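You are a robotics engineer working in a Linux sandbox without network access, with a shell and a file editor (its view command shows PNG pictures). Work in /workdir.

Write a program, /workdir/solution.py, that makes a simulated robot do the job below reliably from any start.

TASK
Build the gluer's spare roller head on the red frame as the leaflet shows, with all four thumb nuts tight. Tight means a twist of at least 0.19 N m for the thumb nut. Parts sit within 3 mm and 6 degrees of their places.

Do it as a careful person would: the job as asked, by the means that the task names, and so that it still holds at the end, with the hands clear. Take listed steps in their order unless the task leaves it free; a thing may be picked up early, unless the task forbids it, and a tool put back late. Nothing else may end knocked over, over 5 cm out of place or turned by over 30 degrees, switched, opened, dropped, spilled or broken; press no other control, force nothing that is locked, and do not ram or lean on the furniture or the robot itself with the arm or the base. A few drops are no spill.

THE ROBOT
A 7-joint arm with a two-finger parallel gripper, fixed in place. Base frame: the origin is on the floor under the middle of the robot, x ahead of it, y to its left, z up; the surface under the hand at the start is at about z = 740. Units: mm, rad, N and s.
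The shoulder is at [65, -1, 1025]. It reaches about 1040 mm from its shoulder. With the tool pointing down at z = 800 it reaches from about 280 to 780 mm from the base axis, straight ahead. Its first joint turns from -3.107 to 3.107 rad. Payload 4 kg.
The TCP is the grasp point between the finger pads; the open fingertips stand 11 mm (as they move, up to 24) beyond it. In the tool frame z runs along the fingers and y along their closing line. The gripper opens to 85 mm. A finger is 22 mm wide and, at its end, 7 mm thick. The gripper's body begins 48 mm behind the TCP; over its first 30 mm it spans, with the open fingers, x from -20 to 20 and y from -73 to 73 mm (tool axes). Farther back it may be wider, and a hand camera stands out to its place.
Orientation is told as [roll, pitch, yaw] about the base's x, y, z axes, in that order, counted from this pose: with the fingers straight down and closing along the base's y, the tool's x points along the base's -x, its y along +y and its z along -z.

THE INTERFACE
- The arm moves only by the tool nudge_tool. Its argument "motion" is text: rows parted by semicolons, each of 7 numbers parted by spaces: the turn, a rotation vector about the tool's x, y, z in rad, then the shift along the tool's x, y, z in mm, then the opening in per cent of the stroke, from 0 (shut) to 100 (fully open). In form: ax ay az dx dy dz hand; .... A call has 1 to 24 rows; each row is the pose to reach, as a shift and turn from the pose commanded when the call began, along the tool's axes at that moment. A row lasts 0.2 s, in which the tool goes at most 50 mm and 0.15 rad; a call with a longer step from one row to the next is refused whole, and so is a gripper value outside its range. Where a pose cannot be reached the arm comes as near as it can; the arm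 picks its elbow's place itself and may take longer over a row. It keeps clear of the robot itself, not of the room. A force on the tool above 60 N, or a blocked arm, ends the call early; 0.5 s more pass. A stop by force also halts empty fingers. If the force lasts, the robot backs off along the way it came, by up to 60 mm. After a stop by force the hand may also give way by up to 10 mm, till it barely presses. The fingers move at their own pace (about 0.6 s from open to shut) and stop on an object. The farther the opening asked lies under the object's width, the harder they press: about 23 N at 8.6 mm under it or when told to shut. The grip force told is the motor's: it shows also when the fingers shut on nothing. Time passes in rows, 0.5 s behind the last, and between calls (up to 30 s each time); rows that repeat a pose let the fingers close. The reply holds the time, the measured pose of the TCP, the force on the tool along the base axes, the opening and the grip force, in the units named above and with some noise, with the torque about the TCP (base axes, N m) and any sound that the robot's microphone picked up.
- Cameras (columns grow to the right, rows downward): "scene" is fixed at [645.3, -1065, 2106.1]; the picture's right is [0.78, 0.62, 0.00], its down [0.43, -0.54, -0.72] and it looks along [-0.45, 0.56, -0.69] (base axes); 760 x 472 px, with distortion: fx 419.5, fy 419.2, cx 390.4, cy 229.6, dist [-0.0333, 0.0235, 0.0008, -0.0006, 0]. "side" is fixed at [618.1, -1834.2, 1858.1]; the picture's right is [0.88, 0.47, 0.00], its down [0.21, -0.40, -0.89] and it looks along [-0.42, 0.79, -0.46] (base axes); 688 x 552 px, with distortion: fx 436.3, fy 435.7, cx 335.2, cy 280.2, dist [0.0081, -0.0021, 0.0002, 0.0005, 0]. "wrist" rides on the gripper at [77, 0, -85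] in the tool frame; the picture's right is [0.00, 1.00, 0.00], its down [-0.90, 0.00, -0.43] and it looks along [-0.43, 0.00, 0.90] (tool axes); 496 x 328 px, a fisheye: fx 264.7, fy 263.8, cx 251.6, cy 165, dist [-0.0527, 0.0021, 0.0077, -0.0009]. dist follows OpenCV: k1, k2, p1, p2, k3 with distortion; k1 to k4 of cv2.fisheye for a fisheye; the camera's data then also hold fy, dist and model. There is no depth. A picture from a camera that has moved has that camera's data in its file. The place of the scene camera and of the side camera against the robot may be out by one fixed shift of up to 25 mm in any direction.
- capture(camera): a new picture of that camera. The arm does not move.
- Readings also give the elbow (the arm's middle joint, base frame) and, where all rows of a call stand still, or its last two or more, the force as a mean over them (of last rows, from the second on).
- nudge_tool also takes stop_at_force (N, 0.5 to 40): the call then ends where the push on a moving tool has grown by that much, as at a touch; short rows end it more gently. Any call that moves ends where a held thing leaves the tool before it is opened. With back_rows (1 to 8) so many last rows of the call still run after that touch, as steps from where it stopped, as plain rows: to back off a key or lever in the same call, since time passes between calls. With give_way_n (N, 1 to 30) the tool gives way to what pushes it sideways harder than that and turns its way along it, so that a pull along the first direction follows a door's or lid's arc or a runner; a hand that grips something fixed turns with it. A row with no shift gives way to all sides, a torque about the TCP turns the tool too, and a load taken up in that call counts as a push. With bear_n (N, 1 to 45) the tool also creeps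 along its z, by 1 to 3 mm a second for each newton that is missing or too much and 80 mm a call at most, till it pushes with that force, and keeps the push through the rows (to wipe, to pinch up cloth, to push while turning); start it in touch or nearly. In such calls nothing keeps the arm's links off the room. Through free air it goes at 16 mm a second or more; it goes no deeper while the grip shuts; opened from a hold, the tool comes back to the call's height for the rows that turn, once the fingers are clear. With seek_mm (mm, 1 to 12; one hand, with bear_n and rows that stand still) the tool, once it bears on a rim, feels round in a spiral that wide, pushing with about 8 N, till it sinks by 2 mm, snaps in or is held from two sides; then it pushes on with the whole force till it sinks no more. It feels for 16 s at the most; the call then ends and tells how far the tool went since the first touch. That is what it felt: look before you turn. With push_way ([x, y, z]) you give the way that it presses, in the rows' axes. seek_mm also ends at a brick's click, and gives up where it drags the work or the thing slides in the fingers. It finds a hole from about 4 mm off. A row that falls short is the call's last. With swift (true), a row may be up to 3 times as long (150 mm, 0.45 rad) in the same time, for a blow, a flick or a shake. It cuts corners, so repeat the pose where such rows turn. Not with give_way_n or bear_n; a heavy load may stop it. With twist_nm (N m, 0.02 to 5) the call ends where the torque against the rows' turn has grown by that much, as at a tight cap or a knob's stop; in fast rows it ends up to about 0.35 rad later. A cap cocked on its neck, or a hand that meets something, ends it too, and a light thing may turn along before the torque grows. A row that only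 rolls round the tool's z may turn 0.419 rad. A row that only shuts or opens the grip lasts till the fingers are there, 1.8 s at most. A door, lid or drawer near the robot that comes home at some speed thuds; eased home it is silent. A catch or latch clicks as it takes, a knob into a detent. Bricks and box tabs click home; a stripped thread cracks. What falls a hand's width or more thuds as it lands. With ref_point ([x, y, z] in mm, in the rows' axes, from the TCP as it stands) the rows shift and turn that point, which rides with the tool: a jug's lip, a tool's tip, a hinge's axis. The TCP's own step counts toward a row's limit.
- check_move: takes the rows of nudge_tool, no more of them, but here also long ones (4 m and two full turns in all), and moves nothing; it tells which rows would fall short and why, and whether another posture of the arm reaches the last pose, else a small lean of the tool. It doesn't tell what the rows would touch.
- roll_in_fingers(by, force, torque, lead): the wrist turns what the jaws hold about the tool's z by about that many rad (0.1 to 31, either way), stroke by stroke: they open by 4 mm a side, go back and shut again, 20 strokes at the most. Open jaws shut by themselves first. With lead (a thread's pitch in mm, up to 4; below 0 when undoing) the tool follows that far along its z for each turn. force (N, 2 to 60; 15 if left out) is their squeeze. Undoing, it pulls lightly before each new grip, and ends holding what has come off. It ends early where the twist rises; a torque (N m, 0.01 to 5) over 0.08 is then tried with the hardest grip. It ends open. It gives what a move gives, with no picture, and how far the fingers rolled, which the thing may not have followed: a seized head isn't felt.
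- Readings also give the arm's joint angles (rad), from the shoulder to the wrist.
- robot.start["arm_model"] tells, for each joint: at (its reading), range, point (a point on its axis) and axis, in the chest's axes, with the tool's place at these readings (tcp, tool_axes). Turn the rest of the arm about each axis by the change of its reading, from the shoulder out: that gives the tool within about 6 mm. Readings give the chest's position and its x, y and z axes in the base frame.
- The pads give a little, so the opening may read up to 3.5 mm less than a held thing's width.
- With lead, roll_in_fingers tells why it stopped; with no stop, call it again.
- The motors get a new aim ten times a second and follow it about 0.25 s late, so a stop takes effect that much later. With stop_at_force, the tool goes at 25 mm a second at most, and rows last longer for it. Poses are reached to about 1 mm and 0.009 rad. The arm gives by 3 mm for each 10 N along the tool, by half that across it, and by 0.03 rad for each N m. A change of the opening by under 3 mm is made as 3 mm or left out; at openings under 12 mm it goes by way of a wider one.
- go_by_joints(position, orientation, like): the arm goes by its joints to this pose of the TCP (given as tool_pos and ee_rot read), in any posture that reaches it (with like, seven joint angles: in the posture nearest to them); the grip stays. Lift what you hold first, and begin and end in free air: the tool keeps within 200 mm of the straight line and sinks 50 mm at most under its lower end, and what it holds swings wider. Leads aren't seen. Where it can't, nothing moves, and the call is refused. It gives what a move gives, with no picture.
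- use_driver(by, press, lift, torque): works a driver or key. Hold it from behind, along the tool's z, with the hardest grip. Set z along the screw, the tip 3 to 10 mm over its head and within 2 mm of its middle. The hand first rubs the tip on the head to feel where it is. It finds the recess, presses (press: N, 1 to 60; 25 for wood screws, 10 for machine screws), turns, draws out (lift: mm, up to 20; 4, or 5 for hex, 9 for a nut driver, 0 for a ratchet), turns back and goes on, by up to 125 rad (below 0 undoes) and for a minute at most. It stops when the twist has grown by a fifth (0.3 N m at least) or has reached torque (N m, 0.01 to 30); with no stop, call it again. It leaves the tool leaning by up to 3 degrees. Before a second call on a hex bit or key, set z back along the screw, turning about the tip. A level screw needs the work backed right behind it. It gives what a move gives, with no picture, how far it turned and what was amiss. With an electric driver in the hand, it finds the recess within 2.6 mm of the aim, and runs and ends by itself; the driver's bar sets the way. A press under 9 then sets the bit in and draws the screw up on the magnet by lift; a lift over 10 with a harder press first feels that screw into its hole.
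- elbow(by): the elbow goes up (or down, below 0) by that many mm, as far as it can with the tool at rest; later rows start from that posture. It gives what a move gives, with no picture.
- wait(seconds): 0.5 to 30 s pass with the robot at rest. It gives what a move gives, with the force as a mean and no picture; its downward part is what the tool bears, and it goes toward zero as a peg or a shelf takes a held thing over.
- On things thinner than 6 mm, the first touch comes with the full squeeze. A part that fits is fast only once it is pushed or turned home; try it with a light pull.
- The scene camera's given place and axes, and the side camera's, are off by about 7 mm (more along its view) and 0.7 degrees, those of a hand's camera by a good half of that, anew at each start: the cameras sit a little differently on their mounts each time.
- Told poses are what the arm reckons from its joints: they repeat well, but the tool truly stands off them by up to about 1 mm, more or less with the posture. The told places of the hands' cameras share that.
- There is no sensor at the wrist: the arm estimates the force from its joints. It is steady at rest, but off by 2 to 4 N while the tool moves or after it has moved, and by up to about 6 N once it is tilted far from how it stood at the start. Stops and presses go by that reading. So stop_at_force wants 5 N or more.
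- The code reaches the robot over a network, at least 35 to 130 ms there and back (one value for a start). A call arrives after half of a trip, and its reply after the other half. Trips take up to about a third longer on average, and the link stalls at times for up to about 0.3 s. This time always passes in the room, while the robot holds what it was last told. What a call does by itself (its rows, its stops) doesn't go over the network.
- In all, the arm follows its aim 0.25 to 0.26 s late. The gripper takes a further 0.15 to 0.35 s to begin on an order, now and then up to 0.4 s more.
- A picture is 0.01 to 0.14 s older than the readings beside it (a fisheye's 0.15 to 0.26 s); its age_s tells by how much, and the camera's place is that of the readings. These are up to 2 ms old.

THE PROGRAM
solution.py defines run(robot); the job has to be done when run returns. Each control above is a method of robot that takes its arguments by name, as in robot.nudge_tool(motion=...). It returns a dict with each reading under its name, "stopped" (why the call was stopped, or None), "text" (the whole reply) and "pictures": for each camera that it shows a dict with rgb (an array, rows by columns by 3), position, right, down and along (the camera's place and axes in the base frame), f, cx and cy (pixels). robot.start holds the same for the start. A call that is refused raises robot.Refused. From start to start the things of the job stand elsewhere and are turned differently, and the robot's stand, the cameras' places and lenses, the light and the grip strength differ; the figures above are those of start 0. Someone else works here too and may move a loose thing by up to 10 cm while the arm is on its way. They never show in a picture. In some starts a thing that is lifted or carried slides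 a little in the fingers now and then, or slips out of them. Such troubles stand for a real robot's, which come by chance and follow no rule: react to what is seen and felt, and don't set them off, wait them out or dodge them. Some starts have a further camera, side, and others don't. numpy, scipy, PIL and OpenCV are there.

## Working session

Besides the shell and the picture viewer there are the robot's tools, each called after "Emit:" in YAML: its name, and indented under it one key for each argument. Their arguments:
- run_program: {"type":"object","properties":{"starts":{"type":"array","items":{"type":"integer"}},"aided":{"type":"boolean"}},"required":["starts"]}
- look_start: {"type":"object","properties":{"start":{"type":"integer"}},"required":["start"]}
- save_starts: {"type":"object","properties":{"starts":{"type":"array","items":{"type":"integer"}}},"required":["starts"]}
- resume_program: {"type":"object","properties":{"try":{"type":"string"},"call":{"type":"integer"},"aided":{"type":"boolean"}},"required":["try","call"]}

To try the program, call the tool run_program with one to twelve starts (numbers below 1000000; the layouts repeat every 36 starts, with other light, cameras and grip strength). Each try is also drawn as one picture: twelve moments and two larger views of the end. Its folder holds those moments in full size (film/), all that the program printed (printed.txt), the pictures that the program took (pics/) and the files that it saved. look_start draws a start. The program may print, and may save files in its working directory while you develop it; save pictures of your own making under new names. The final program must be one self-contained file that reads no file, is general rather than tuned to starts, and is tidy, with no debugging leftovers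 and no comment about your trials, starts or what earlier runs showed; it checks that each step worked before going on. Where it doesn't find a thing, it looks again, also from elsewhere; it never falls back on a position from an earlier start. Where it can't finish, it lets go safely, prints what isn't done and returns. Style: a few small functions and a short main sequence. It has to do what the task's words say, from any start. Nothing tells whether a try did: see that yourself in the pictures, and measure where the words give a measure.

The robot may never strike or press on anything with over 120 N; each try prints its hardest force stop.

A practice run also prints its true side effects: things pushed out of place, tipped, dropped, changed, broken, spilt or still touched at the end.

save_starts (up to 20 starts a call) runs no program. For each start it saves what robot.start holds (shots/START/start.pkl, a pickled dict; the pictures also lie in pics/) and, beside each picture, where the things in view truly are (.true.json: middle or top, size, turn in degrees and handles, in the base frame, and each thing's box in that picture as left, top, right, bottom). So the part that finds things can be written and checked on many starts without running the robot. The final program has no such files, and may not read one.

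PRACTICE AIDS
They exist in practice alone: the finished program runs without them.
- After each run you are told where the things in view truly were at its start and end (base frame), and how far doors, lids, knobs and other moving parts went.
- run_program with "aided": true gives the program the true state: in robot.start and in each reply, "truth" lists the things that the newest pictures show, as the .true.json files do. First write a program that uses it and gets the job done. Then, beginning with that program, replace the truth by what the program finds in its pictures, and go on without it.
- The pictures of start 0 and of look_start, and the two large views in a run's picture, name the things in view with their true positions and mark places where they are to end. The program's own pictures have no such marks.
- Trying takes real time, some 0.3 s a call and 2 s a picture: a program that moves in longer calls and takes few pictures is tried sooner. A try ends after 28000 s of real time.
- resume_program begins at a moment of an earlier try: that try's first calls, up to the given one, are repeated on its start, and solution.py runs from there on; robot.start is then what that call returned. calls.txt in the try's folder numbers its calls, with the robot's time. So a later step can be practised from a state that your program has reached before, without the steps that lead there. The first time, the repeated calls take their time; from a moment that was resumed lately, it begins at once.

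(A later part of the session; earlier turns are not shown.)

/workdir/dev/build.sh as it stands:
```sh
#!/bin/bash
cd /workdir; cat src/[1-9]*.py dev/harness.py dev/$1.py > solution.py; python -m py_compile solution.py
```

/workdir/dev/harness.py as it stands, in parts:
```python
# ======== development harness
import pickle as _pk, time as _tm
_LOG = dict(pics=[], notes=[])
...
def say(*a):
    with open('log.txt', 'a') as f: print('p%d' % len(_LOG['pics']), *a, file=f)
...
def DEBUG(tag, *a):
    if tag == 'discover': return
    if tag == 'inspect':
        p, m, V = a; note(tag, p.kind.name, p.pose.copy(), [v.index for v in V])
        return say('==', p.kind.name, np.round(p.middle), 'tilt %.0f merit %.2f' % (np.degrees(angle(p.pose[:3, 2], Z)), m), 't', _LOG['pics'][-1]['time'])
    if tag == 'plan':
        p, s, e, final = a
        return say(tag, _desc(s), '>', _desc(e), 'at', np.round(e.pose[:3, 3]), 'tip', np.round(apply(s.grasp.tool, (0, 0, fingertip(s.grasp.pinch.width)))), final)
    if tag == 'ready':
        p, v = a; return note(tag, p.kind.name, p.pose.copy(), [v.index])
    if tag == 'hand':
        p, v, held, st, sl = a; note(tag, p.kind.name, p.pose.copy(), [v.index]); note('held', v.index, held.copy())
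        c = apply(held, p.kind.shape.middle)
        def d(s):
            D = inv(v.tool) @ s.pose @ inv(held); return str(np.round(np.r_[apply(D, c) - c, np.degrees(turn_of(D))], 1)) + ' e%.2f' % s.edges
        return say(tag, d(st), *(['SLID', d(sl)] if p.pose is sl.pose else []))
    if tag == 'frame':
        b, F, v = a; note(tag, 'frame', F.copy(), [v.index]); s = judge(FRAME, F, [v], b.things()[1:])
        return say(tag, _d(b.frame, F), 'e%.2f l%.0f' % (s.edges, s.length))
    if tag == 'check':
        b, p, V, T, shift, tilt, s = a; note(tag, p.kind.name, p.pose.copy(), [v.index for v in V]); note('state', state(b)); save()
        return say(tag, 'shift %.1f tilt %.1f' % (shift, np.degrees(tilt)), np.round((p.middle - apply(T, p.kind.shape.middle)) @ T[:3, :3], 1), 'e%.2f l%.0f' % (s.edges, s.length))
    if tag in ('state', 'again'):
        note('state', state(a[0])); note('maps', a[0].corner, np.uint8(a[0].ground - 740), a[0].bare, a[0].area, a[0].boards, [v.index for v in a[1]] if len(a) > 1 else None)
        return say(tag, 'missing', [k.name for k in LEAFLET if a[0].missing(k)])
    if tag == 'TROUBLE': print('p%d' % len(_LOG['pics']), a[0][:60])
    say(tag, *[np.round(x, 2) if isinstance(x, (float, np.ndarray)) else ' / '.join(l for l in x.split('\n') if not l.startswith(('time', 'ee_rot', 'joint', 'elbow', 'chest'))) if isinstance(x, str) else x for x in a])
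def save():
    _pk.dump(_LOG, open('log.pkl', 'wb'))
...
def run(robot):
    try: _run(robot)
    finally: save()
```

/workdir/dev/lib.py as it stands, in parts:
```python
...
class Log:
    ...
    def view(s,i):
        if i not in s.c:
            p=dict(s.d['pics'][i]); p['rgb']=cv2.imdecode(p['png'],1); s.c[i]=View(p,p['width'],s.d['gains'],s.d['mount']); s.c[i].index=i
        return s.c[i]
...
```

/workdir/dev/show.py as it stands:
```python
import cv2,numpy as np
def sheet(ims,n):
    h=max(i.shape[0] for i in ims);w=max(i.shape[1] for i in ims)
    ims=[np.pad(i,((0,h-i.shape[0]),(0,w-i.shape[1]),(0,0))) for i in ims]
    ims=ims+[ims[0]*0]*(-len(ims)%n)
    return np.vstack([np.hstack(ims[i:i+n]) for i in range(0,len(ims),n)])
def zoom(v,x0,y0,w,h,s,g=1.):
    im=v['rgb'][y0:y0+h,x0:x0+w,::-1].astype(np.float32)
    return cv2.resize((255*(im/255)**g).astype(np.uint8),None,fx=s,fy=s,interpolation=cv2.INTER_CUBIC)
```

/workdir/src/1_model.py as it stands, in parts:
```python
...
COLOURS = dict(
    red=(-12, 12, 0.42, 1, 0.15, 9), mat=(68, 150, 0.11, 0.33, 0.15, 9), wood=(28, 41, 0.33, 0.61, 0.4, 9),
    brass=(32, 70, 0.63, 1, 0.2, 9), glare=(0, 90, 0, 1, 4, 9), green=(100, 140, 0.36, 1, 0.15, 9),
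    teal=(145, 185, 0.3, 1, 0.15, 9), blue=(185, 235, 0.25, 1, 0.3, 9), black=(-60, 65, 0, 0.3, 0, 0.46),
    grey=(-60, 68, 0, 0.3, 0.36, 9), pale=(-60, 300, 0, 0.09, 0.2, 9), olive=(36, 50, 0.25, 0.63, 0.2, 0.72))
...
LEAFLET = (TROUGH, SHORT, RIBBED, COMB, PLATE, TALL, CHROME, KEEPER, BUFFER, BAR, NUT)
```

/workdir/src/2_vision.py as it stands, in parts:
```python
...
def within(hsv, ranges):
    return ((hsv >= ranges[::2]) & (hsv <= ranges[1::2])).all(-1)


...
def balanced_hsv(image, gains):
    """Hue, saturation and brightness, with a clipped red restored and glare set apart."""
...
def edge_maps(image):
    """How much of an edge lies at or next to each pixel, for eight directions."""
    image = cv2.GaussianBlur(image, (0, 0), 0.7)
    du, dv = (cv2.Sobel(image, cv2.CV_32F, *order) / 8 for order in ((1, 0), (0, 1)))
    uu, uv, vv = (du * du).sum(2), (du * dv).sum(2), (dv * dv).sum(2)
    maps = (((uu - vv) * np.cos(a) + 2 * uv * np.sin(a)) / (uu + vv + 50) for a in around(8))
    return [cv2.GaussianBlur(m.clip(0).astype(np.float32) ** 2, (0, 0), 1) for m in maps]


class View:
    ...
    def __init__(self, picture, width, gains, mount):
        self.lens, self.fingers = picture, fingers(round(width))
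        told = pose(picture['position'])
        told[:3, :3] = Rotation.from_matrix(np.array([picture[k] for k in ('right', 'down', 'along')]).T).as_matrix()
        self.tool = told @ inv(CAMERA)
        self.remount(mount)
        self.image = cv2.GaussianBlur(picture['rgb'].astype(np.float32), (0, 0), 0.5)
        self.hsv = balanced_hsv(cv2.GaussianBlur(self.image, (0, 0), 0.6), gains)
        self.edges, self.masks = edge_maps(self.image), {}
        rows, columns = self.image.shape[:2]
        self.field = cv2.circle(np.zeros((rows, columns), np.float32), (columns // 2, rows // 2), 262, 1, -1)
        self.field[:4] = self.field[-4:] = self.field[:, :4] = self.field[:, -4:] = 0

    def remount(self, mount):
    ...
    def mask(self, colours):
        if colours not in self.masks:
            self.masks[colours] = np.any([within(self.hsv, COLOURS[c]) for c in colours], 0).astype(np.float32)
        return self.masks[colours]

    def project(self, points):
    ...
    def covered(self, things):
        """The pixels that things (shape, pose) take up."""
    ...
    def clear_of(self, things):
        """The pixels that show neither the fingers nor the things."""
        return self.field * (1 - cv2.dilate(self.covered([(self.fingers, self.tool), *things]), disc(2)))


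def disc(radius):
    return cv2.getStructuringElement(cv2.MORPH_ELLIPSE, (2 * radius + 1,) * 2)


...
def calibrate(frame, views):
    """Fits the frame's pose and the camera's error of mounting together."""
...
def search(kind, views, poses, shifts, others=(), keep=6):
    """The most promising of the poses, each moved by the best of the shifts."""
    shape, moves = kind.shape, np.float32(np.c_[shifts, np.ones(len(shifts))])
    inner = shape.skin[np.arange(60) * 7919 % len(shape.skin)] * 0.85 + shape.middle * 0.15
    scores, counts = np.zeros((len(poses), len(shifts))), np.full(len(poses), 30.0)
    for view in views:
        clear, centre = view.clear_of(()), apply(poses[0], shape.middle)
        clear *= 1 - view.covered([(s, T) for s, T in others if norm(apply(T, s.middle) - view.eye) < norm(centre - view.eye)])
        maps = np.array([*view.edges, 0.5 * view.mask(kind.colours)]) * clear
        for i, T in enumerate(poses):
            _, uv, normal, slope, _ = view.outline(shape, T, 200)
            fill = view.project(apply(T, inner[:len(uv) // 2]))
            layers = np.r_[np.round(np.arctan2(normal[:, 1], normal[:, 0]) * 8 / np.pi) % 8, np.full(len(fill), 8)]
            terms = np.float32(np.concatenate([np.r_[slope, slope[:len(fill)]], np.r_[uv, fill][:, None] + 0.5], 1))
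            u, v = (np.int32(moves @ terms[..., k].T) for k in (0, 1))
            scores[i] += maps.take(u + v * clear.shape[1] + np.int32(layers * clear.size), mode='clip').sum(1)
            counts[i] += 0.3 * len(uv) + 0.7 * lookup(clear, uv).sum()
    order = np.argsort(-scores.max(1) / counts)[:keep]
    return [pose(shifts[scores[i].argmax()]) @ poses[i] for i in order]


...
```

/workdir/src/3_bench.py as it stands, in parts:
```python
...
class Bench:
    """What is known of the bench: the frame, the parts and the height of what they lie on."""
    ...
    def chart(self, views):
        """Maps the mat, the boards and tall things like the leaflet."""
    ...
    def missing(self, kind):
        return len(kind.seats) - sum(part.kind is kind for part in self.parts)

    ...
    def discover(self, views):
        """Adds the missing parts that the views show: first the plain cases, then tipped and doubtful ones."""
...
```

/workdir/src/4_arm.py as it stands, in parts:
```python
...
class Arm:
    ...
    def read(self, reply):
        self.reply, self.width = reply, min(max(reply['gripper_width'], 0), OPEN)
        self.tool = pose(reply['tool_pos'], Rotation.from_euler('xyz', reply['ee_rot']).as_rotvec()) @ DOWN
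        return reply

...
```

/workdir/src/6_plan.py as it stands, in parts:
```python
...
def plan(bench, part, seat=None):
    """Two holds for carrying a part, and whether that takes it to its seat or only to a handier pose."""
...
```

```bash
cd /workdir && cat > dev/t17.py <<'EOF'
from lib import *
import resource
def mem(t): print(t, resource.getrusage(0).ru_maxrss//1024,'MB', round(time.process_time(),1),'s')
mem('import')
L=Log(sys.argv[1]); V=[L.view(i) for i in range(15)]; mem('views')
st=[n for n in L.notes if n[1]=='state'][0][2]
B=Bench(st[0][:3,3]); B.frame,m=calibrate(st[0],V); mem('calibrate'); B.chart(V); mem('chart'); B.discover(V); mem('discover')
print([k.name for k in LEAFLET if B.missing(k)])
del V; L.c.clear()
for k in LEAFLET:
    p=[p for p in B.parts if p.kind is k][0]; plan(B,p,k.seats[0])
mem('plans')
EOF
python dev/t17.py 013_start0
python - <<'EOF'
def sub(f,a,b):
    s=open(f).read(); assert s.count(a)==1,(f,a,s.count(a)); open(f,'w').write(s.replace(a,b))
f='src/2_vision.py'
sub(f,"return [cv2.GaussianBlur(m.clip(0).astype(np.float32) ** 2, (0, 0), 1) for m in maps]","return np.uint8([255 * cv2.GaussianBlur(m.clip(0).astype(np.float32) ** 2, (0, 0), 1) for m in maps])")
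sub(f,"""        self.hsv = balanced_hsv(cv2.GaussianBlur(self.image, (0, 0), 0.6), gains)
        self.edges, self.masks = edge_maps(self.image), {}
        rows, columns = self.image.shape[:2]
        self.field = cv2.circle(np.zeros((rows, columns), np.float32), (columns // 2, rows // 2), 262, 1, -1)
""","""        hsv = balanced_hsv(cv2.GaussianBlur(self.image, (0, 0), 0.6), gains)
        self.colours = np.uint16(sum(within(hsv, ranges) << bit for bit, ranges in enumerate(COLOURS.values())))
        self.edges = edge_maps(self.image)
        rows, columns = self.image.shape[:2]
        self.field = cv2.circle(np.zeros((rows, columns), np.uint8), (columns // 2, rows // 2), 262, 1, -1)
""")
sub(f,"""        if colours not in self.masks:
            self.masks[colours] = np.any([within(self.hsv, COLOURS[c]) for c in colours], 0).astype(np.float32)
        return self.masks[colours]
""","""        return np.float32(self.colours & sum(1 << list(COLOURS).index(colour) for colour in colours) > 0)
""")
sub(f,"return self.field * (1 - cv2.dilate(self.covered([(self.fingers, self.tool), *things]), disc(2)))","return np.float32(self.field > cv2.dilate(self.covered([(self.fingers, self.tool), *things]), disc(2)))")
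sub(f,"maps = np.array([*view.edges, 0.5 * view.mask(kind.colours)]) * clear","maps = np.concatenate([view.edges, 128 * view.mask(kind.colours)[None]]) * (clear / 255)")
sub('dev/harness.py',"return say(tag, 'missing', [k.name for k in LEAFLET if a[0].missing(k)])","return say(tag, 'missing', [k.name for k in LEAFLET if a[0].missing(k)], _rs.getrusage(0).ru_maxrss // 1024, 'MB', round(_tm.process_time()), 'cpu')")
sub('dev/harness.py',"import pickle as _pk,","import resource as _rs, pickle as _pk,")
sub('dev/harness.py',"    finally: save()","    finally: save(); say('end', _rs.getrusage(0).ru_maxrss // 1024, 'MB', round(_tm.process_time()), 'cpu')")
EOF
python dev/t17.py 013_start0; rm -rf runs/018_*/pics runs/013_*/pics
```

```text
import 85 MB 0.7 s
views 277 MB 1.2 s
calibrate 283 MB 3.6 s
chart 343 MB 4.9 s
discover 437 MB 59.3 s
[]
plans 437 MB 70.6 s
import 85 MB 0.4 s
views 187 MB 1.8 s
calibrate 188 MB 4.1 s
chart 226 MB 5.2 s
discover 228 MB 57.4 s
[]
plans 228 MB 67.5 s
```

```bash
cd /workdir && dev/build.sh none
```

```text
(no output)
```

Emit:
run_program:
  starts: [0,1,3,4,8,11,12,14,15,16]

```text
start 0: the program ran to its end; ended at 907 s after 469 calls; force stops 0; side effects: none; picture: runs/019_start0/film.png
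truly, at the start (base frame, mm): roller frame middle [480.0, 292.0, 823.0], turned -45.0 degrees; glue trough middle [804.0, 126.0, 762.0], turned -164.0 degrees; short bearing block middle [297.0, 305.0, 750.0], turned 117.0 degrees; tall bearing block middle [112.0, 513.0, 773.0], turned -177.0 degrees; keeper block middle [176.0, 470.0, 759.0], turned -48.0 degrees; green buffer middle [127.0, 328.0, 749.0], turned -37.0 degrees; bridge bar middle [74.0, 449.0, 763.0], turned 45.0 degrees; short bearing block middle [540.0, 80.0, 760.0], turned -45.0 degrees; tall bearing block middle [644.0, -16.0, 773.0], turned -30.0 degrees; keeper block middle [667.0, -47.0, 759.0], turned -45.0 degrees; green buffer middle [547.0, -6.0, 758.0], turned 145.0 degrees; bridge bar middle [491.0, 32.0, 763.0], turned 45.0 degrees; ribbed glue roller middle [245.0, 493.0, 775.0], turned -45.0 degrees; chrome roller middle [663.0, 76.0, 775.0], turned -45.0 degrees; brass feed plate middle [308.0, 574.0, 764.0], turned -174.0 degrees; stripper comb middle [710.0, 253.0, 753.0], turned 110.0 degrees
truly, at the end (base frame, mm): roller frame middle [480.0, 292.0, 823.0], turned -45.0 degrees; glue trough middle [479.0, 292.0, 771.0], turned 135.0 degrees; short bearing block middle [297.0, 305.0, 750.0], turned 117.0 degrees; tall bearing block middle [112.0, 513.0, 773.0], turned -177.0 degrees; keeper block middle [176.0, 470.0, 759.0], turned -48.0 degrees; green buffer middle [127.0, 328.0, 749.0], turned -37.0 degrees; bridge bar middle [74.0, 449.0, 763.0], turned 45.0 degrees; short bearing block middle [540.0, 80.0, 760.0], turned -45.0 degrees; tall bearing block middle [644.0, -16.0, 773.0], turned -31.0 degrees; keeper block middle [667.0, -47.0, 759.0], turned -45.0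 degrees; green buffer middle [547.0, -6.0, 758.0], turned 145.0 degrees; bridge bar middle [491.0, 32.0, 763.0], turned 45.0 degrees; ribbed glue roller middle [245.0, 493.0, 775.0], turned -45.0 degrees; chrome roller middle [663.0, 76.0, 775.0], turned -45.0 degrees; brass feed plate middle [308.0, 574.0, 764.0], turned -174.0 degrees; stripper comb middle [710.0, 253.0, 753.0], turned 110.0 degrees
p23 the glue trough has shifted too far in the fingers
p30 the glue trough has shifted too far in the fingers
p49 the glue trough has shifted too far in the fingers
p57 the glue trough has shifted too far in the fingers
p65 the glue trough has shifted too far in the fingers
Stopped: there is no way to take hold of the glue trough. Not built in: glue trough, short bearing block, short bearing block, ribbed glue roller, stripper comb, feed plate, tall bearing block, tall bearing block, chrome roller, keeper block, keeper block, green buffer, green buffer, bridge bar, bridge bar, thumb nut, thumb nut, thumb nut, thumb nut

start 1: the program ran to its end; ended at 1996 s after 1074 calls; force stops 0; side effects: none; picture: runs/019_start1/film.png
truly, at the start (base frame, mm): roller frame middle [501.0, 316.0, 823.0], turned -131.0 degrees; glue trough middle [883.0, 195.0, 761.0], turned -89.0 degrees; short bearing block middle [359.0, 407.0, 760.0], turned 127.0 degrees; tall bearing block middle [212.0, 578.0, 773.0], turned -29.0 degrees; keeper block middle [269.0, 496.0, 759.0], turned -9.0 degrees; green buffer middle [223.0, 440.0, 758.0], turned -7.0 degrees; bridge bar middle [145.0, 520.0, 763.0], turned 45.0 degrees; short bearing block middle [610.0, 151.0, 760.0], turned -45.0 degrees; tall bearing block middle [666.0, 106.0, 773.0], turned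 -144.0 degrees; keeper block middle [706.0, -18.0, 759.0], turned 143.0 degrees; green buffer middle [740.0, 13.0, 758.0], turned -59.0 degrees; bridge bar middle [562.0, 103.0, 763.0], turned 45.0 degrees; ribbed glue roller middle [316.0, 564.0, 775.0], turned -45.0 degrees; chrome roller middle [733.0, 146.0, 775.0], turned -45.0 degrees; brass feed plate middle [392.0, 713.0, 753.0], turned -59.0 degrees; stripper comb middle [777.0, 299.0, 755.0], turned -50.0 degrees
truly, at the end (base frame, mm): roller frame middle [501.0, 316.0, 823.0], turned -131.0 degrees; glue trough middle [501.0, 317.0, 767.0], turned 49.0 degrees; short bearing block middle [444.0, 253.0, 791.0], turned 49.0 degrees; tall bearing block middle [212.0, 578.0, 773.0], turned -29.0 degrees; keeper block middle [269.0, 496.0, 759.0], turned -9.0 degrees; bridge bar middle [145.0, 520.0, 763.0], turned 45.0 degrees; short bearing block middle [616.0, 147.0, 760.0], turned -45.0 degrees; tall bearing block middle [666.0, 106.0, 773.0], turned -144.0 degrees; keeper block middle [706.0, -18.0, 759.0], turned 143.0 degrees; green buffer middle [740.0, 13.0, 758.0], turned -59.0 degrees; bridge bar middle [562.0, 103.0, 763.0], turned 45.0 degrees; ribbed glue roller middle [316.0, 564.0, 775.0], turned -45.0 degrees; chrome roller middle [733.0, 146.0, 775.0], turned -45.0 degrees; brass feed plate middle [392.0, 713.0, 753.0], turned -59.0 degrees; stripper comb middle [777.0, 299.0, 755.0], turned -50.0 degrees; thumb nut middle [264.0, 392.0, 756.0], turned 48.0 degrees
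p18 the arm did not get where it should
p26 the glue trough has shifted too far in the fingers
p33 the glue trough has shifted too far in the fingers
p40 the glue trough has shifted too far in the fingers
p47 the glue trough has shifted too far in the fingers
p54 the glue trough has shifted too far in the fingers
p62 the glue trough has shifted too far in the fingers
p76 the short bearing block has shifted too far in the fingers
p80 the short bearing block has shifted too far in the fingers
p84 the short bearing block has shifted too far in the fingers
p88 the short bearing block has shifted too far in the fingers
p92 the short bearing block has shifted too far in the fingers
p96 the short bearing block has shifted too far in the fingers
p99 the arm did not get where it should
p113 the short bearing block has shifted too far in the fingers
p117 the short bearing block has shifted too far in the fingers
p121 the short bearing block has shifted too far in the fingers
p126 the short bearing block has shifted too far in the fingers
p129 the arm did not get where it should
p136 the short bearing block has shifted too far in the fingers
p140 the short bearing block has shifted too far in the fingers
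p144 the short bearing block has shifted too far in the fingers
p148 the short bearing block has shifted too far in the fingers
p152 the short bearing block has shifted too far in the fingers
Stopped: the short bearing block has shifted too far in the fingers. Not built in: short bearing block, ribbed glue roller, stripper comb, feed plate, tall bearing block, tall bearing block, chrome roller, keeper block, keeper block, green buffer, green buffer, bridge bar, bridge bar, thumb nut, thumb nut, thumb nut, thumb nut

start 3: the program ran to its end; ended at 860 s after 482 calls; force stops 0; side effects: none; picture: runs/019_start3/film.png
truly, at the start (base frame, mm): roller frame middle [416.0, 462.0, 823.0], turned 44.0 degrees; glue trough middle [795.0, 343.0, 762.0], turned -112.0 degrees; short bearing block middle [271.0, 551.0, 760.0], turned 123.0 degrees; tall bearing block middle [116.0, 581.0, 769.0], turned -32.0 degrees; keeper block middle [37.0, 636.0, 750.0], turned 57.0 degrees; green buffer middle [169.0, 625.0, 758.0], turned 125.0 degrees; bridge bar middle [93.0, 682.0, 763.0], turned 38.0 degrees; short bearing block middle [552.0, 303.0, 760.0], turned -148.0 degrees; tall bearing block middle [641.0, 210.0, 773.0], turned -100.0 degrees; keeper block middle [667.0, 165.0, 759.0], turned -45.0 degrees; green buffer middle [584.0, 232.0, 758.0], turned -131.0 degrees; bridge bar middle [491.0, 244.0, 763.0], turned 45.0 degrees; ribbed glue roller middle [268.0, 706.0, 775.0], turned -52.0 degrees; chrome roller middle [663.0, 288.0, 775.0], turned -45.0 degrees; brass feed plate middle [362.0, 821.0, 755.0], turned 172.0 degrees; stripper comb middle [673.0, 404.0, 765.0], turned -45.0 degrees
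truly, at the end (base frame, mm): roller frame middle [416.0, 462.0, 823.0], turned 44.0 degrees; glue trough middle [747.0, 36.0, 753.0], turned -134.0 degrees; short bearing block middle [271.0, 551.0, 760.0], turned 123.0 degrees; tall bearing block middle [116.0, 581.0, 769.0], turned -32.0 degrees; keeper block middle [37.0, 636.0, 750.0], turned 57.0 degrees; green buffer middle [169.0, 625.0, 758.0], turned 125.0 degrees; bridge bar middle [93.0, 682.0, 763.0], turned 38.0 degrees; short bearing block middle [552.0, 303.0, 760.0], turned -148.0 degrees; tall bearing block middle [641.0, 210.0, 773.0], turned -100.0 degrees; keeper block middle [667.0, 165.0, 759.0], turned -45.0 degrees; green buffer middle [584.0, 232.0, 758.0], turned -131.0 degrees; bridge bar middle [491.0, 244.0, 763.0], turned 45.0 degrees; ribbed glue roller middle [268.0, 706.0, 775.0], turned -52.0 degrees; chrome roller middle [663.0, 288.0, 775.0], turned -45.0 degrees; brass feed plate middle [362.0, 821.0, 755.0], turned 172.0 degrees; stripper comb middle [673.0, 404.0, 765.0], turned -45.0 degrees
p23 the glue trough has shifted too far in the fingers
p30 the glue trough has shifted too far in the fingers
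p37 the glue trough has shifted too far in the fingers
p44 the glue trough has shifted too far in the fingers
p51 the glue trough has shifted too far in the fingers
p58 the glue trough has shifted too far in the fingers
p65 the glue trough has shifted too far in the fingers
p72 the glue trough has shifted too far in the fingers
p79 the glue trough has shifted too far in the fingers
Stopped: the glue trough has shifted too far in the fingers. Not built in: glue trough, short bearing block, short bearing block, ribbed glue roller, stripper comb, feed plate, tall bearing block, tall bearing block, chrome roller, keeper block, keeper block, green buffer, green buffer, bridge bar, bridge bar, thumb nut, thumb nut, thumb nut, thumb nut

start 4: the program ran to its end; ended at 385 s after 199 calls; force stops 0; side effects: none; picture: runs/019_start4/film.png
truly, at the start (base frame, mm): roller frame middle [559.0, 464.0, 823.0], turned -122.0 degrees; glue trough middle [883.0, 265.0, 762.0], turned -45.0 degrees; short bearing block middle [351.0, 526.0, 760.0], turned 91.0 degrees; tall bearing block middle [213.0, 643.0, 773.0], turned -16.0 degrees; keeper block middle [200.0, 561.0, 759.0], turned -36.0 degrees; green buffer middle [316.0, 580.0, 758.0], turned -177.0 degrees; bridge bar middle [162.0, 617.0, 763.0], turned 48.0 degrees; short bearing block middle [681.0, 248.0, 760.0], turned 82.0 degrees; tall bearing block middle [736.0, 162.0, 773.0], turned -157.0 degrees; keeper block middle [773.0, 129.0, 759.0], turned -45.0 degrees; green buffer middle [658.0, 148.0, 758.0], turned -45.0 degrees; bridge bar middle [598.0, 209.0, 763.0], turned 45.0 degrees; ribbed glue roller middle [330.0, 671.0, 775.0], turned -42.0 degrees; chrome roller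 middle [769.0, 252.0, 775.0], turned -45.0 degrees; brass feed plate middle [406.0, 753.0, 756.0], turned 65.0 degrees; stripper comb middle [811.0, 430.0, 753.0], turned -55.0 degrees
truly, at the end (base frame, mm): roller frame middle [559.0, 464.0, 823.0], turned -122.0 degrees; glue trough middle [561.0, 463.0, 771.0], turned -122.0 degrees; short bearing block middle [351.0, 526.0, 760.0], turned 91.0 degrees; tall bearing block middle [213.0, 643.0, 773.0], turned -16.0 degrees; keeper block middle [200.0, 561.0, 759.0], turned -36.0 degrees; green buffer middle [316.0, 580.0, 758.0], turned -177.0 degrees; bridge bar middle [162.0, 617.0, 763.0], turned 48.0 degrees; short bearing block middle [681.0, 248.0, 760.0], turned 82.0 degrees; tall bearing block middle [736.0, 162.0, 773.0], turned -157.0 degrees; keeper block middle [773.0, 129.0, 759.0], turned -45.0 degrees; green buffer middle [658.0, 148.0, 758.0], turned -45.0 degrees; bridge bar middle [598.0, 209.0, 763.0], turned 45.0 degrees; ribbed glue roller middle [330.0, 671.0, 775.0], turned -42.0 degrees; chrome roller middle [769.0, 252.0, 775.0], turned -45.0 degrees; brass feed plate middle [406.0, 753.0, 756.0], turned 65.0 degrees; stripper comb middle [811.0, 430.0, 753.0], turned -55.0 degrees
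p24 the glue trough has shifted too far in the fingers
Stopped: there is no way to take hold of the glue trough. Not built in: glue trough, short bearing block, short bearing block, ribbed glue roller, stripper comb, feed plate, tall bearing block, tall bearing block, chrome roller, keeper block, keeper block, green buffer, green buffer, bridge bar, bridge bar, thumb nut, thumb nut, thumb nut, thumb nut

start 8: the program ran to its end; ended at 2362 s after 1318 calls; force stops 0; side effects: none; picture: runs/019_start8/film.png
truly, at the start (base frame, mm): roller frame middle [520.0, 331.0, 823.0], turned -154.0 degrees; glue trough middle [846.0, 165.0, 762.0], turned -45.0 degrees; short bearing block middle [327.0, 455.0, 760.0], turned -47.0 degrees; tall bearing block middle [179.0, 587.0, 773.0], turned -69.0 degrees; keeper block middle [265.0, 520.0, 759.0], turned -47.0 degrees; green buffer middle [172.0, 446.0, 749.0], turned 101.0 degrees; bridge bar middle [154.0, 539.0, 763.0], turned 43.0 degrees; short bearing block middle [586.0, 150.0, 760.0], turned -151.0 degrees; tall bearing block middle [657.0, 130.0, 773.0], turned -91.0 degrees; keeper block middle [736.0, 30.0, 759.0], turned -45.0 degrees; green buffer middle [643.0, 68.0, 758.0], turned 117.0 degrees; bridge bar middle [561.0, 109.0, 763.0], turned 45.0 degrees; ribbed glue roller middle [326.0, 578.0, 775.0], turned -47.0 degrees; chrome roller middle [732.0, 153.0, 775.0], turned -45.0 degrees; brass feed plate middle [465.0, 654.0, 754.0], turned -80.0 degrees; stripper comb middle [855.0, 282.0, 747.0], turned -68.0 degrees
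truly, at the end (base frame, mm): roller frame middle [519.0, 328.0, 823.0], turned -152.0 degrees; glue trough middle [519.0, 328.0, 767.0], turned 28.0 degrees; short bearing block middle [444.0, 288.0, 791.0], turned 28.0 degrees; tall bearing block middle [595.0, 367.0, 826.0], turned 28.0 degrees; keeper block middle [444.0, 288.0, 859.0], turned 28.0 degrees; green buffer middle [595.0, 366.0, 872.0], turned 164.0 degrees; bridge bar middle [595.0, 366.0, 887.0], turned 28.0 degrees; short bearing block middle [595.0, 367.0, 791.0], turned 28.0 degrees; tall bearing block middle [444.0, 288.0, 826.0], turned 28.0 degrees; keeper block middle [595.0, 367.0, 859.0], turned 28.0 degrees; green buffer middle [444.0, 288.0, 872.0], turned -129.0 degrees; bridge bar middle [444.0, 288.0, 887.0], turned -152.0 degrees; ribbed glue roller middle [520.0, 327.0, 792.0], turned -152.0 degrees; chrome roller middle [519.0, 327.0, 839.0], turned 28.0 degrees; brass feed plate middle [495.0, 373.0, 818.0], turned -152.0 degrees; stripper comb middle [543.0, 282.0, 818.0], turned -152.0 degrees
p139 the thumb nut is not in the fingers
p145 the thumb nut is not in the fingers
p151 the thumb nut is not in the fingers
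p157 the thumb nut is not in the fingers
p163 the thumb nut is not in the fingers
p169 the thumb nut is not in the fingers
p175 the thumb nut is not in the fingers
p181 the thumb nut is not in the fingers
p187 the thumb nut is not in the fingers
Stopped: the thumb nut is not in the fingers. Not built in: thumb nut, thumb nut, thumb nut, thumb nut

start 11: the program ran to its end; ended at 2766 s after 1285 calls; force stops 1, the hardest at 64 N; side effects: none; picture: runs/019_start11/film.png
truly, at the start (base frame, mm): roller frame middle [507.0, 329.0, 823.0], turned -54.0 degrees; glue trough middle [812.0, 124.0, 762.0], turned -45.0 degrees; short bearing block middle [398.0, 445.0, 760.0], turned -64.0 degrees; tall bearing block middle [188.0, 419.0, 773.0], turned -14.0 degrees; keeper block middle [115.0, 417.0, 755.0], turned -42.0 degrees; green buffer middle [144.0, 392.0, 749.0], turned 11.0 degrees; bridge bar middle [110.0, 484.0, 763.0], turned 45.0 degrees; short bearing block middle [575.0, 115.0, 760.0], turned -45.0 degrees; tall bearing block middle [598.0, 59.0, 773.0], turned 45.0 degrees; keeper block middle [702.0, -12.0, 759.0], turned -45.0 degrees; green buffer middle [635.0, 88.0, 758.0], turned 46.0 degrees; bridge bar middle [527.0, 67.0, 763.0], turned 45.0 degrees; ribbed glue roller middle [281.0, 528.0, 775.0], turned -45.0 degrees; chrome roller middle [698.0, 111.0, 775.0], turned -45.0 degrees; brass feed plate middle [393.0, 561.0, 756.0], turned 28.0 degrees; stripper comb middle [763.0, 285.0, 752.0], turned 111.0 degrees
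truly, at the end (base frame, mm): roller frame middle [512.0, 325.0, 823.0], turned -55.0 degrees; glue trough middle [512.0, 325.0, 771.0], turned 125.0 degrees; short bearing block middle [463.0, 395.0, 791.0], turned -55.0 degrees; tall bearing block middle [463.0, 395.0, 826.0], turned -55.0 degrees; keeper block middle [463.0, 395.0, 859.0], turned -55.0 degrees; bridge bar middle [463.0, 395.0, 887.0], turned -55.0 degrees; short bearing block middle [560.0, 255.0, 791.0], turned -55.0 degrees; tall bearing block middle [560.0, 255.0, 826.0], turned 125.0 degrees; keeper block middle [559.0, 255.0, 859.0], turned -55.0 degrees; green buffer middle [560.0, 255.0, 872.0], turned 65.0 degrees; bridge bar middle [559.0, 255.0, 887.0], turned 125.0 degrees; ribbed glue roller middle [512.0, 325.0, 792.0], turned -55.0 degrees; chrome roller middle [512.0, 325.0, 839.0], turned 125.0 degrees; brass feed plate middle [469.0, 296.0, 818.0], turned -55.0 degrees; stripper comb middle [553.0, 354.0, 818.0], turned -55.0 degrees; thumb nut middle [485.0, 409.0, 899.0], turned -56.0 degrees
p27 the arm did not get where it should
p97 the arm did not get where it should
p124 the arm did not get where it should
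p137 the arm did not get where it should
The roller head is built and its four nuts are tight.

start 12: the program ran to its end; ended at 3290 s after 1925 calls; force stops 0; side effects: none; picture: runs/019_start12/film.png
truly, at the start (base frame, mm): roller frame middle [566.0, 391.0, 823.0], turned 55.0 degrees; glue trough middle [876.0, 217.0, 762.0], turned -43.0 degrees; short bearing block middle [405.0, 463.0, 760.0], turned 31.0 degrees; tall bearing block middle [278.0, 453.0, 773.0], turned 149.0 degrees; keeper block middle [213.0, 588.0, 759.0], turned 34.0 degrees; green buffer middle [194.0, 485.0, 749.0], turned 46.0 degrees; bridge bar middle [186.0, 558.0, 763.0], turned 45.0 degrees; short bearing block middle [646.0, 188.0, 760.0], turned -126.0 degrees; tall bearing block middle [704.0, 138.0, 773.0], turned -43.0 degrees; keeper block middle [770.0, 77.0, 759.0], turned -43.0 degrees; green buffer middle [691.0, 34.0, 758.0], turned 155.0 degrees; bridge bar middle [592.0, 149.0, 763.0], turned 47.0 degrees; ribbed glue roller middle [357.0, 602.0, 775.0], turned -45.0 degrees; chrome roller middle [761.0, 200.0, 775.0], turned -43.0 degrees; brass feed plate middle [426.0, 700.0, 762.0], turned -147.0 degrees; stripper comb middle [825.0, 369.0, 754.0], turned -78.0 degrees
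truly, at the end (base frame, mm): roller frame middle [532.0, 365.0, 823.0], turned 51.0 degrees; glue trough middle [532.0, 364.0, 767.0], turned 51.0 degrees; short bearing block middle [585.0, 432.0, 791.0], turned -129.0 degrees; tall bearing block middle [585.0, 432.0, 826.0], turned 52.0 degrees; keeper block middle [479.0, 299.0, 859.0], turned -128.0 degrees; bridge bar middle [480.0, 299.0, 887.0], turned -128.0 degrees; short bearing block middle [479.0, 299.0, 791.0], turned -128.0 degrees; tall bearing block middle [479.0, 298.0, 826.0], turned -128.0 degrees; keeper block middle [586.0, 431.0, 859.0], turned 51.0 degrees; green buffer middle [480.0, 298.0, 872.0], turned 119.0 degrees; bridge bar middle [586.0, 431.0, 887.0], turned 51.0 degrees; ribbed glue roller middle [533.0, 365.0, 792.0], turned -128.0 degrees; chrome roller middle [533.0, 365.0, 839.0], turned 52.0 degrees; brass feed plate middle [572.0, 333.0, 818.0], turned 51.0 degrees; stripper comb middle [493.0, 396.0, 818.0], turned 51.0 degrees; thumb nut middle [318.0, 490.0, 756.0], turned 44.0 degrees
p41 the short bearing block has shifted too far in the fingers
p58 the fingers got no grip on the stripper comb
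p64 the fingers got no grip on the stripper comb
p70 the fingers got no grip on the stripper comb
p76 the fingers got no grip on the stripper comb
p82 the fingers got no grip on the stripper comb
p99 the fingers got no grip on the feed plate
p105 the fingers got no grip on the feed plate
p111 the feed plate is not in the fingers
p240 the thumb nut is not in the fingers
p246 the thumb nut is not in the fingers
p252 the thumb nut is not in the fingers
p258 the thumb nut is not in the fingers
p264 the thumb nut is not in the fingers
p270 the thumb nut is not in the fingers
p276 the thumb nut is not in the fingers
p282 the thumb nut is not in the fingers
p288 the thumb nut is not in the fingers
Stopped: the thumb nut is not in the fingers. Not built in: thumb nut, thumb nut, thumb nut, thumb nut

start 14: the program crashed; ended at 1321 s after 710 calls; force stops 0; side effects: none; picture: runs/019_start14/film.png
truly, at the start (base frame, mm): roller frame middle [472.0, 265.0, 823.0], turned 53.0 degrees; glue trough middle [807.0, 128.0, 761.0], turned 116.0 degrees; short bearing block middle [372.0, 341.0, 751.0], turned -40.0 degrees; tall bearing block middle [127.0, 526.0, 773.0], turned -111.0 degrees; keeper block middle [155.0, 428.0, 759.0], turned 105.0 degrees; green buffer middle [242.0, 426.0, 758.0], turned 25.0 degrees; bridge bar middle [82.0, 449.0, 763.0], turned 50.0 degrees; short bearing block middle [557.0, 48.0, 760.0], turned -166.0 degrees; tall bearing block middle [610.0, -15.0, 773.0], turned 13.0 degrees; keeper block middle [650.0, -42.0, 759.0], turned -45.0 degrees; green buffer middle [552.0, -28.0, 758.0], turned -45.0 degrees; bridge bar middle [491.0, 32.0, 763.0], turned 45.0 degrees; ribbed glue roller middle [248.0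, 508.0, 775.0], turned -40.0 degrees; chrome roller middle [663.0, 76.0, 775.0], turned -45.0 degrees; brass feed plate middle [327.0, 648.0, 753.0], turned 100.0 degrees; stripper comb middle [678.0, 216.0, 763.0], turned 161.0 degrees
truly, at the end (base frame, mm): roller frame middle [488.0, 270.0, 823.0], turned 55.0 degrees; glue trough middle [488.0, 270.0, 767.0], turned -125.0 degrees; short bearing block middle [-8.0, 535.0, 751.0], turned 151.0 degrees; tall bearing block middle [127.0, 526.0, 773.0], turned -111.0 degrees; keeper block middle [155.0, 428.0, 759.0], turned 105.0 degrees; green buffer middle [242.0, 426.0, 758.0], turned 25.0 degrees; bridge bar middle [82.0, 449.0, 763.0], turned 50.0 degrees; short bearing block middle [536.0, 339.0, 791.0], turned -125.0 degrees; tall bearing block middle [610.0, -15.0, 773.0], turned 13.0 degrees; keeper block middle [650.0, -42.0, 759.0], turned -45.0 degrees; green buffer middle [552.0, -28.0, 758.0], turned -45.0 degrees; bridge bar middle [491.0, 32.0, 763.0], turned 45.0 degrees; ribbed glue roller middle [248.0, 508.0, 775.0], turned -40.0 degrees; chrome roller middle [663.0, 76.0, 775.0], turned -45.0 degrees; brass feed plate middle [327.0, 648.0, 753.0], turned 100.0 degrees; stripper comb middle [678.0, 216.0, 763.0], turned 161.0 degrees
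e glue trough has shifted too far in the fingers
p36 the glue trough has shifted too far in the fingers
p43 the glue trough has shifted too far in the fingers
p50 the glue trough has shifted too far in the fingers
p57 the glue trough has shifted too far in the fingers
p78 the short bearing block has shifted too far in the fingers
p85 the short bearing block does not go into its place
p92 the short bearing block does not go into its place
p99 the arm did not get where it should
p102 the short bearing block is not where it was
Traceback (most recent call last):
  File "solution.py", line 1431, in build_in
    if not any(move(arm, bench, part, seat) for part in ours):
           ~~~^^^^^^^^^^^^^^^^^^^^^^^^^^^^^^^^^^^^^^^^^^^^^^^
  File "solution.py", line 1431, in <genexpr>
    if not any(move(arm, bench, part, seat) for part in ours):
               ~~~~^^^^^^^^^^^^^^^^^^^^^^^^
  File "solution.py", line 1387, in move
    inspect(arm, bench, part)
    ~~~~~~~^^^^^^^^^^^^^^^^^^
  File "solution.py", line 1382, in inspect
    raise Trouble(f'the {part.kind.name} is not where it was')
<run_path>.Trouble: the short bearing block is not where it was

During handling of the above exception, another exception occurred:

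Traceback (most recent call last):
  File "solution.py", line 1575, in run
    try: _run(robot)
         ~~~~^^^^^^^
  File "solution.py", line 1512, in run
    build_in(arm, bench, *steps[0])
    ~~~~~~~~^^^^^^^^^^^^^^^^^^^^^^^
  File "solution.py", line 1439, in build_in
    look_again(arm, bench, kind, place)
    ~~~~~~~~~~^^^^^^^^^^^^^^^^^^^^^^^^^
  File "solution.py", line 1028, in look_again
    bench.discover(views)
    ~~~~~~~~~~~~~~^^^^^^^
  File "solution.py", line 714, in discover
    for place in self.hints(kind, views, self.missing(kind) + 6) if self.missing(kind) else ():
                 ~~~~~~~~~~^^^^^^^^^^^^^^^^^^^^^^^^^^^^^^^^^^^^^
  File "solution.py", line 688, in hints
    share = cv2.GaussianBlur(share, (0, 0), blur) - cv2.GaussianBlur(share, (0, 0), 2 * blur)
            ~~~~~~~~~~~~~~~~^^^^^^^^^^^^^^^^^^^^^
cv2.error: OpenCV(4.12.0) :-1: error: (-5:Bad argument) in function 'GaussianBlur'
> Overload resolution failed:
>  - src is not a numpy array, neither a scalar
>  - Expected Ptr<cv::UMat> for argument 'src'

start 15: the program ran to its end; ended at 283 s after 151 calls; force stops 0; side effects: none; picture: runs/019_start15/film.png
truly, at the start (base frame, mm): roller frame middle [449.0, 387.0, 823.0], turned -130.0 degrees; glue trough middle [812.0, 265.0, 762.0], turned -45.0 degrees; short bearing block middle [336.0, 496.0, 756.0], turned 23.0 degrees; tall bearing block middle [172.0, 568.0, 773.0], turned 105.0 degrees; keeper block middle [155.0, 691.0, 759.0], turned 135.0 degrees; green buffer middle [105.0, 568.0, 749.0], turned 20.0 degrees; bridge bar middle [119.0, 641.0, 763.0], turned 42.0 degrees; short bearing block middle [575.0, 257.0, 760.0], turned -45.0 degrees; tall bearing block middle [640.0, 180.0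, 773.0], turned 92.0 degrees; keeper block middle [702.0, 129.0, 759.0], turned -45.0 degrees; green buffer middle [587.0, 148.0, 758.0], turned -45.0 degrees; bridge bar middle [527.0, 209.0, 763.0], turned 45.0 degrees; ribbed glue roller middle [292.0, 676.0, 775.0], turned -48.0 degrees; chrome roller middle [698.0, 252.0, 775.0], turned -45.0 degrees; brass feed plate middle [399.0, 845.0, 747.0], turned -151.0 degrees; stripper comb middle [680.0, 379.0, 765.0], turned 153.0 degrees
truly, at the end (base frame, mm): roller frame middle [449.0, 387.0, 823.0], turned -130.0 degrees; glue trough middle [448.0, 387.0, 771.0], turned -132.0 degrees; short bearing block middle [336.0, 496.0, 756.0], turned 23.0 degrees; tall bearing block middle [172.0, 568.0, 773.0], turned 105.0 degrees; keeper block middle [155.0, 691.0, 759.0], turned 135.0 degrees; green buffer middle [105.0, 568.0, 749.0], turned 20.0 degrees; bridge bar middle [119.0, 641.0, 763.0], turned 42.0 degrees; short bearing block middle [575.0, 257.0, 760.0], turned -45.0 degrees; tall bearing block middle [640.0, 180.0, 773.0], turned 92.0 degrees; keeper block middle [702.0, 129.0, 759.0], turned -45.0 degrees; green buffer middle [587.0, 148.0, 758.0], turned -45.0 degrees; bridge bar middle [527.0, 209.0, 763.0], turned 45.0 degrees; ribbed glue roller middle [292.0, 676.0, 775.0], turned -48.0 degrees; chrome roller middle [698.0, 252.0, 775.0], turned -45.0 degrees; brass feed plate middle [399.0, 845.0, 747.0], turned -151.0 degrees; stripper comb middle [680.0, 379.0, 765.0], turned 153.0 degrees
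Stopped: there is no way to take hold of the glue trough. Not built in: glue trough, short bearing block, short bearing block, ribbed glue roller, stripper comb, feed plate, tall bearing block, tall bearing block, chrome roller, keeper block, keeper block, green buffer, green buffer, bridge bar, bridge bar, thumb nut, thumb nut, thumb nut, thumb nut

start 16: the program ran to its end; ended at 279 s after 147 calls; force stops 0; side effects: none; picture: runs/019_start16/film.png
truly, at the start (base frame, mm): roller frame middle [461.0, 358.0, 823.0], turned 72.0 degrees; glue trough middle [821.0, 196.0, 762.0], turned -47.0 degrees; short bearing block middle [316.0, 453.0, 760.0], turned 71.0 degrees; tall bearing block middle [214.0, 547.0, 773.0], turned 24.0 degrees; keeper block middle [118.0, 486.0, 754.0], turned -155.0 degrees; green buffer middle [150.0, 573.0, 758.0], turned 86.0 degrees; bridge bar middle [110.0, 555.0, 763.0], turned 45.0 degrees; short bearing block middle [583.0, 194.0, 760.0], turned -47.0 degrees; tall bearing block middle [604.0, 141.0, 773.0], turned -34.0 degrees; keeper block middle [698.0, 46.0, 759.0], turned 136.0 degrees; green buffer middle [658.0, 154.0, 758.0], turned 55.0 degrees; bridge bar middle [534.0, 148.0, 763.0], turned 43.0 degrees; ribbed glue roller middle [281.0, 599.0, 775.0], turned -45.0 degrees; chrome roller middle [706.0, 186.0, 775.0], turned -47.0 degrees; brass feed plate middle [358.0, 717.0, 758.0], turned -9.0 degrees; stripper comb middle [856.0, 306.0, 747.0], turned -153.0 degrees
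truly, at the end (base frame, mm): roller frame middle [461.0, 358.0, 823.0], turned 72.0 degrees; glue trough middle [463.0, 359.0, 771.0], turned 71.0 degrees; short bearing block middle [316.0, 453.0, 760.0], turned 71.0 degrees; tall bearing block middle [214.0, 547.0, 773.0], turned 24.0 degrees; keeper block middle [118.0, 486.0, 754.0], turned -155.0 degrees; bridge bar middle [110.0, 555.0, 763.0], turned 45.0 degrees; short bearing block middle [583.0, 194.0, 760.0], turned -47.0 degrees; tall bearing block middle [604.0, 141.0, 773.0], turned -34.0 degrees; keeper block middle [698.0, 46.0, 759.0], turned 136.0 degrees; green buffer middle [658.0, 154.0, 758.0], turned 55.0 degrees; bridge bar middle [534.0, 148.0, 763.0], turned 43.0 degrees; ribbed glue roller middle [281.0, 599.0, 775.0], turned -45.0 degrees; chrome roller middle [706.0, 186.0, 775.0], turned -47.0 degrees; brass feed plate middle [358.0, 717.0, 758.0], turned -9.0 degrees; stripper comb middle [856.0, 306.0, 747.0], turned -153.0 degrees; thumb nut middle [170.0, 519.0, 756.0], turned -60.0 degrees
Stopped: there is no way to take hold of the glue trough. Not built in: glue trough, short bearing block, short bearing block, ribbed glue roller, stripper comb, feed plate, tall bearing block, tall bearing block, chrome roller, keeper block, keeper block, green buffer, green buffer, bridge bar, bridge bar, thumb nut, thumb nut, thumb nut, thumb nut
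```

```bash
cd /workdir; for s in 15 16 4; do echo "--- $s"; sed -n '5,40p' runs/019_start$s/log.txt | cut -c1-170 | grep -v "^p.. again" | head -16; done; for s in 0 3; do echo "--- $s"; sed -n '6,11p' runs/019_start$s/log.txt | cut -c1-170; done; tail -qn1 runs/019_*/log.txt
```

```text
--- 15
p19 hand [-0.1 -0.4 -0.2  0.2 -0.9 -0. ] e0.52 SLID [-2.   0.1  0.8 -0.6  1.2 -0.7] e0.67
p22 == glue trough [773.   9. 753.] tilt 1 merit 0.66 t 180.7
p22 plan w24 o10 lean1 c0.1 > w24 o16 lean0 c0.5 at [449. 388. 753.] tip [ 0.  0. 12.] True
p22 grip 0.92 30.1 0.0
p23 hand [-0.6 -0.3  0.3  0.8 -1.3 -0. ] e0.68 SLID [-1.6 -0.3  0.7  0.8 -1.1  0. ] e0.75
p23 frame [ 0.2 -1.5 -2.  -0.1  0.  -0.5] e0.56 l1340
p24 hand [ 0.1 -0.1 -0.1  0.2  0.1  0.1] e0.68
p24 frame [-0.   1.   1.5 -0.1  0.1  0.3] e0.47 l2928
p24 lowered 5.78 11.9
p24 seek [1.03 0.69 2.08] stopped in row 2: it sank and bears again, or is held from two sides; 
p26 check shift 4.4 tilt 4.0 [ 0.4 -0.5  4.3] e0.67 l3012
p29 == glue trough [448. 388. 770.] tilt 4 merit 0.58 t 283.1
p29 end 223 MB 113 cpu
--- 16
p19 hand [-0.5 -0.2  0.4  0.3  0.6  0. ] e0.64
p22 == glue trough [ 45. 680. 753.] tilt 1 merit 0.66 t 187.5
p22 plan w24 o10 lean1 c0.0 > w24 o16 lean0 c0.5 at [461. 357. 753.] tip [ 0.  0. 12.] True
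p22 grip 0.35 30.4 0.1
p23 hand [ 0.   0.1 -0.3 -3.1  0.  -0.1] e0.56 SLID [-1.4 -0.5  3.5 -0.3 -2.4  0.2] e0.70
p23 frame [-0.4  0.4 -1.   0.  -0.  -0.1] e0.53 l1580
p24 hand [-0.  -0.  -0.1 -0.4 -0.2 -0. ] e0.65
p24 frame [ 0.2 -0.7  0.8 -0.  -0.1  0.1] e0.50 l2922
p24 lowered 1.76 11.9
p26 check shift 4.6 tilt 2.8 [ 1.7 -0.   4.2] e0.62 l2766
p29 == glue trough [462. 358. 770.] tilt 4 merit 0.51 t 278.9
p29 end 223 MB 145 cpu
--- 4
p19 hand [-1.   0.9  1.6 -0.2  2.8 -0.4] e0.67 SLID [-2.2  1.   2.5 -0.8 -1.4 -0.6] e0.74
p22 == glue trough [393. 440. 754.] tilt 0 merit 0.64 t 194.2
p22 plan w24 o10 lean0 c0.0 > w24 o16 lean0 c0.5 at [560. 464. 753.] tip [ 0.  0. 12.] True
p22 grip 0.33 29.7 0.0
p23 hand [-0.2  0.2  1.   0.5 -2.3  0. ] e0.78
p23 frame [ 0.3 -0.1 -0.5 -0.1 -0.  -0.1] e0.55 l1472
p24 hand [ 0.  -0.1 -0.1  0.2 -0.1  0.2] e0.66
p24 frame [-0.8  0.6  0.5 -0.   0.1  0.1] e0.52 l2664
p24 TROUBLE the glue trough has shifted too far in the fingers
p30 == glue trough [394. 439. 753.] tilt 1 merit 0.62 t 283.6
p30 plan w24 o10 lean1 c0.0 > w24 o16 lean0 c0.5 at [560. 465. 752.] tip [ 0.  0. 12.] True
p30 grip 1.21 29.7 0.1
p31 hand [-0.7  0.1  0.8  0.7 -2.8 -0.3] e0.75
p31 frame [ 0.8 -0.7 -0.8 -0.  -0.1 -0. ] e0.55 l1445
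p32 hand [ 0.2 -0.1 -0.1  0.3 -0.4  0.2] e0.65
p32 frame [-0.4  0.6  0.8  0.   0.1  0. ] e0.52 l2705
--- 0
p22 == glue trough [ 11. 578. 754.] tilt 1 merit 0.60 t 191.8
p22 plan w24 o10 lean1 c0.0 > w24 o16 lean0 c0.5 at [480. 292. 753.] tip [ 0.  0. 12.] True
p22 grip 0.84 29.0 0.0
p23 hand [-0.1  0.1  1.  -1.5 -0.5  0.1] e0.54
p23 frame [-0.1 -0.8  0.6  0.  -0.   0.1] e0.57 l1384
p23 TROUBLE the glue trough has shifted too far in the fingers
--- 3
p22 == glue trough [747.  35. 753.] tilt 1 merit 0.71 t 183.9
p22 plan w24 o10 lean1 c0.0 > w24 o16 lean0 c0.5 at [417. 462. 753.] tip [ 0.  0. 12.] True
p22 grip 0.94 30.3 0.1
p23 hand [ 0.4 -0.1  0.9 -1.2 -0.8 -0.3] e0.68
p23 frame [-0.3 -0.  -1.2  0.1 -0.1 -0.1] e0.60 l1318
p23 TROUBLE the glue trough has shifted too far in the fingers
p79 end 222 MB 190 cpu
p152 end 255 MB 293 cpu
p175 end 283 MB 236 cpu
p291 end 309 MB 382 cpu
p102 end 224 MB 196 cpu
p29 end 223 MB 113 cpu
p29 end 223 MB 145 cpu
p82 end 222 MB 145 cpu
p37 end 224 MB 135 cpu
p190 end 259 MB 242 cpu
```

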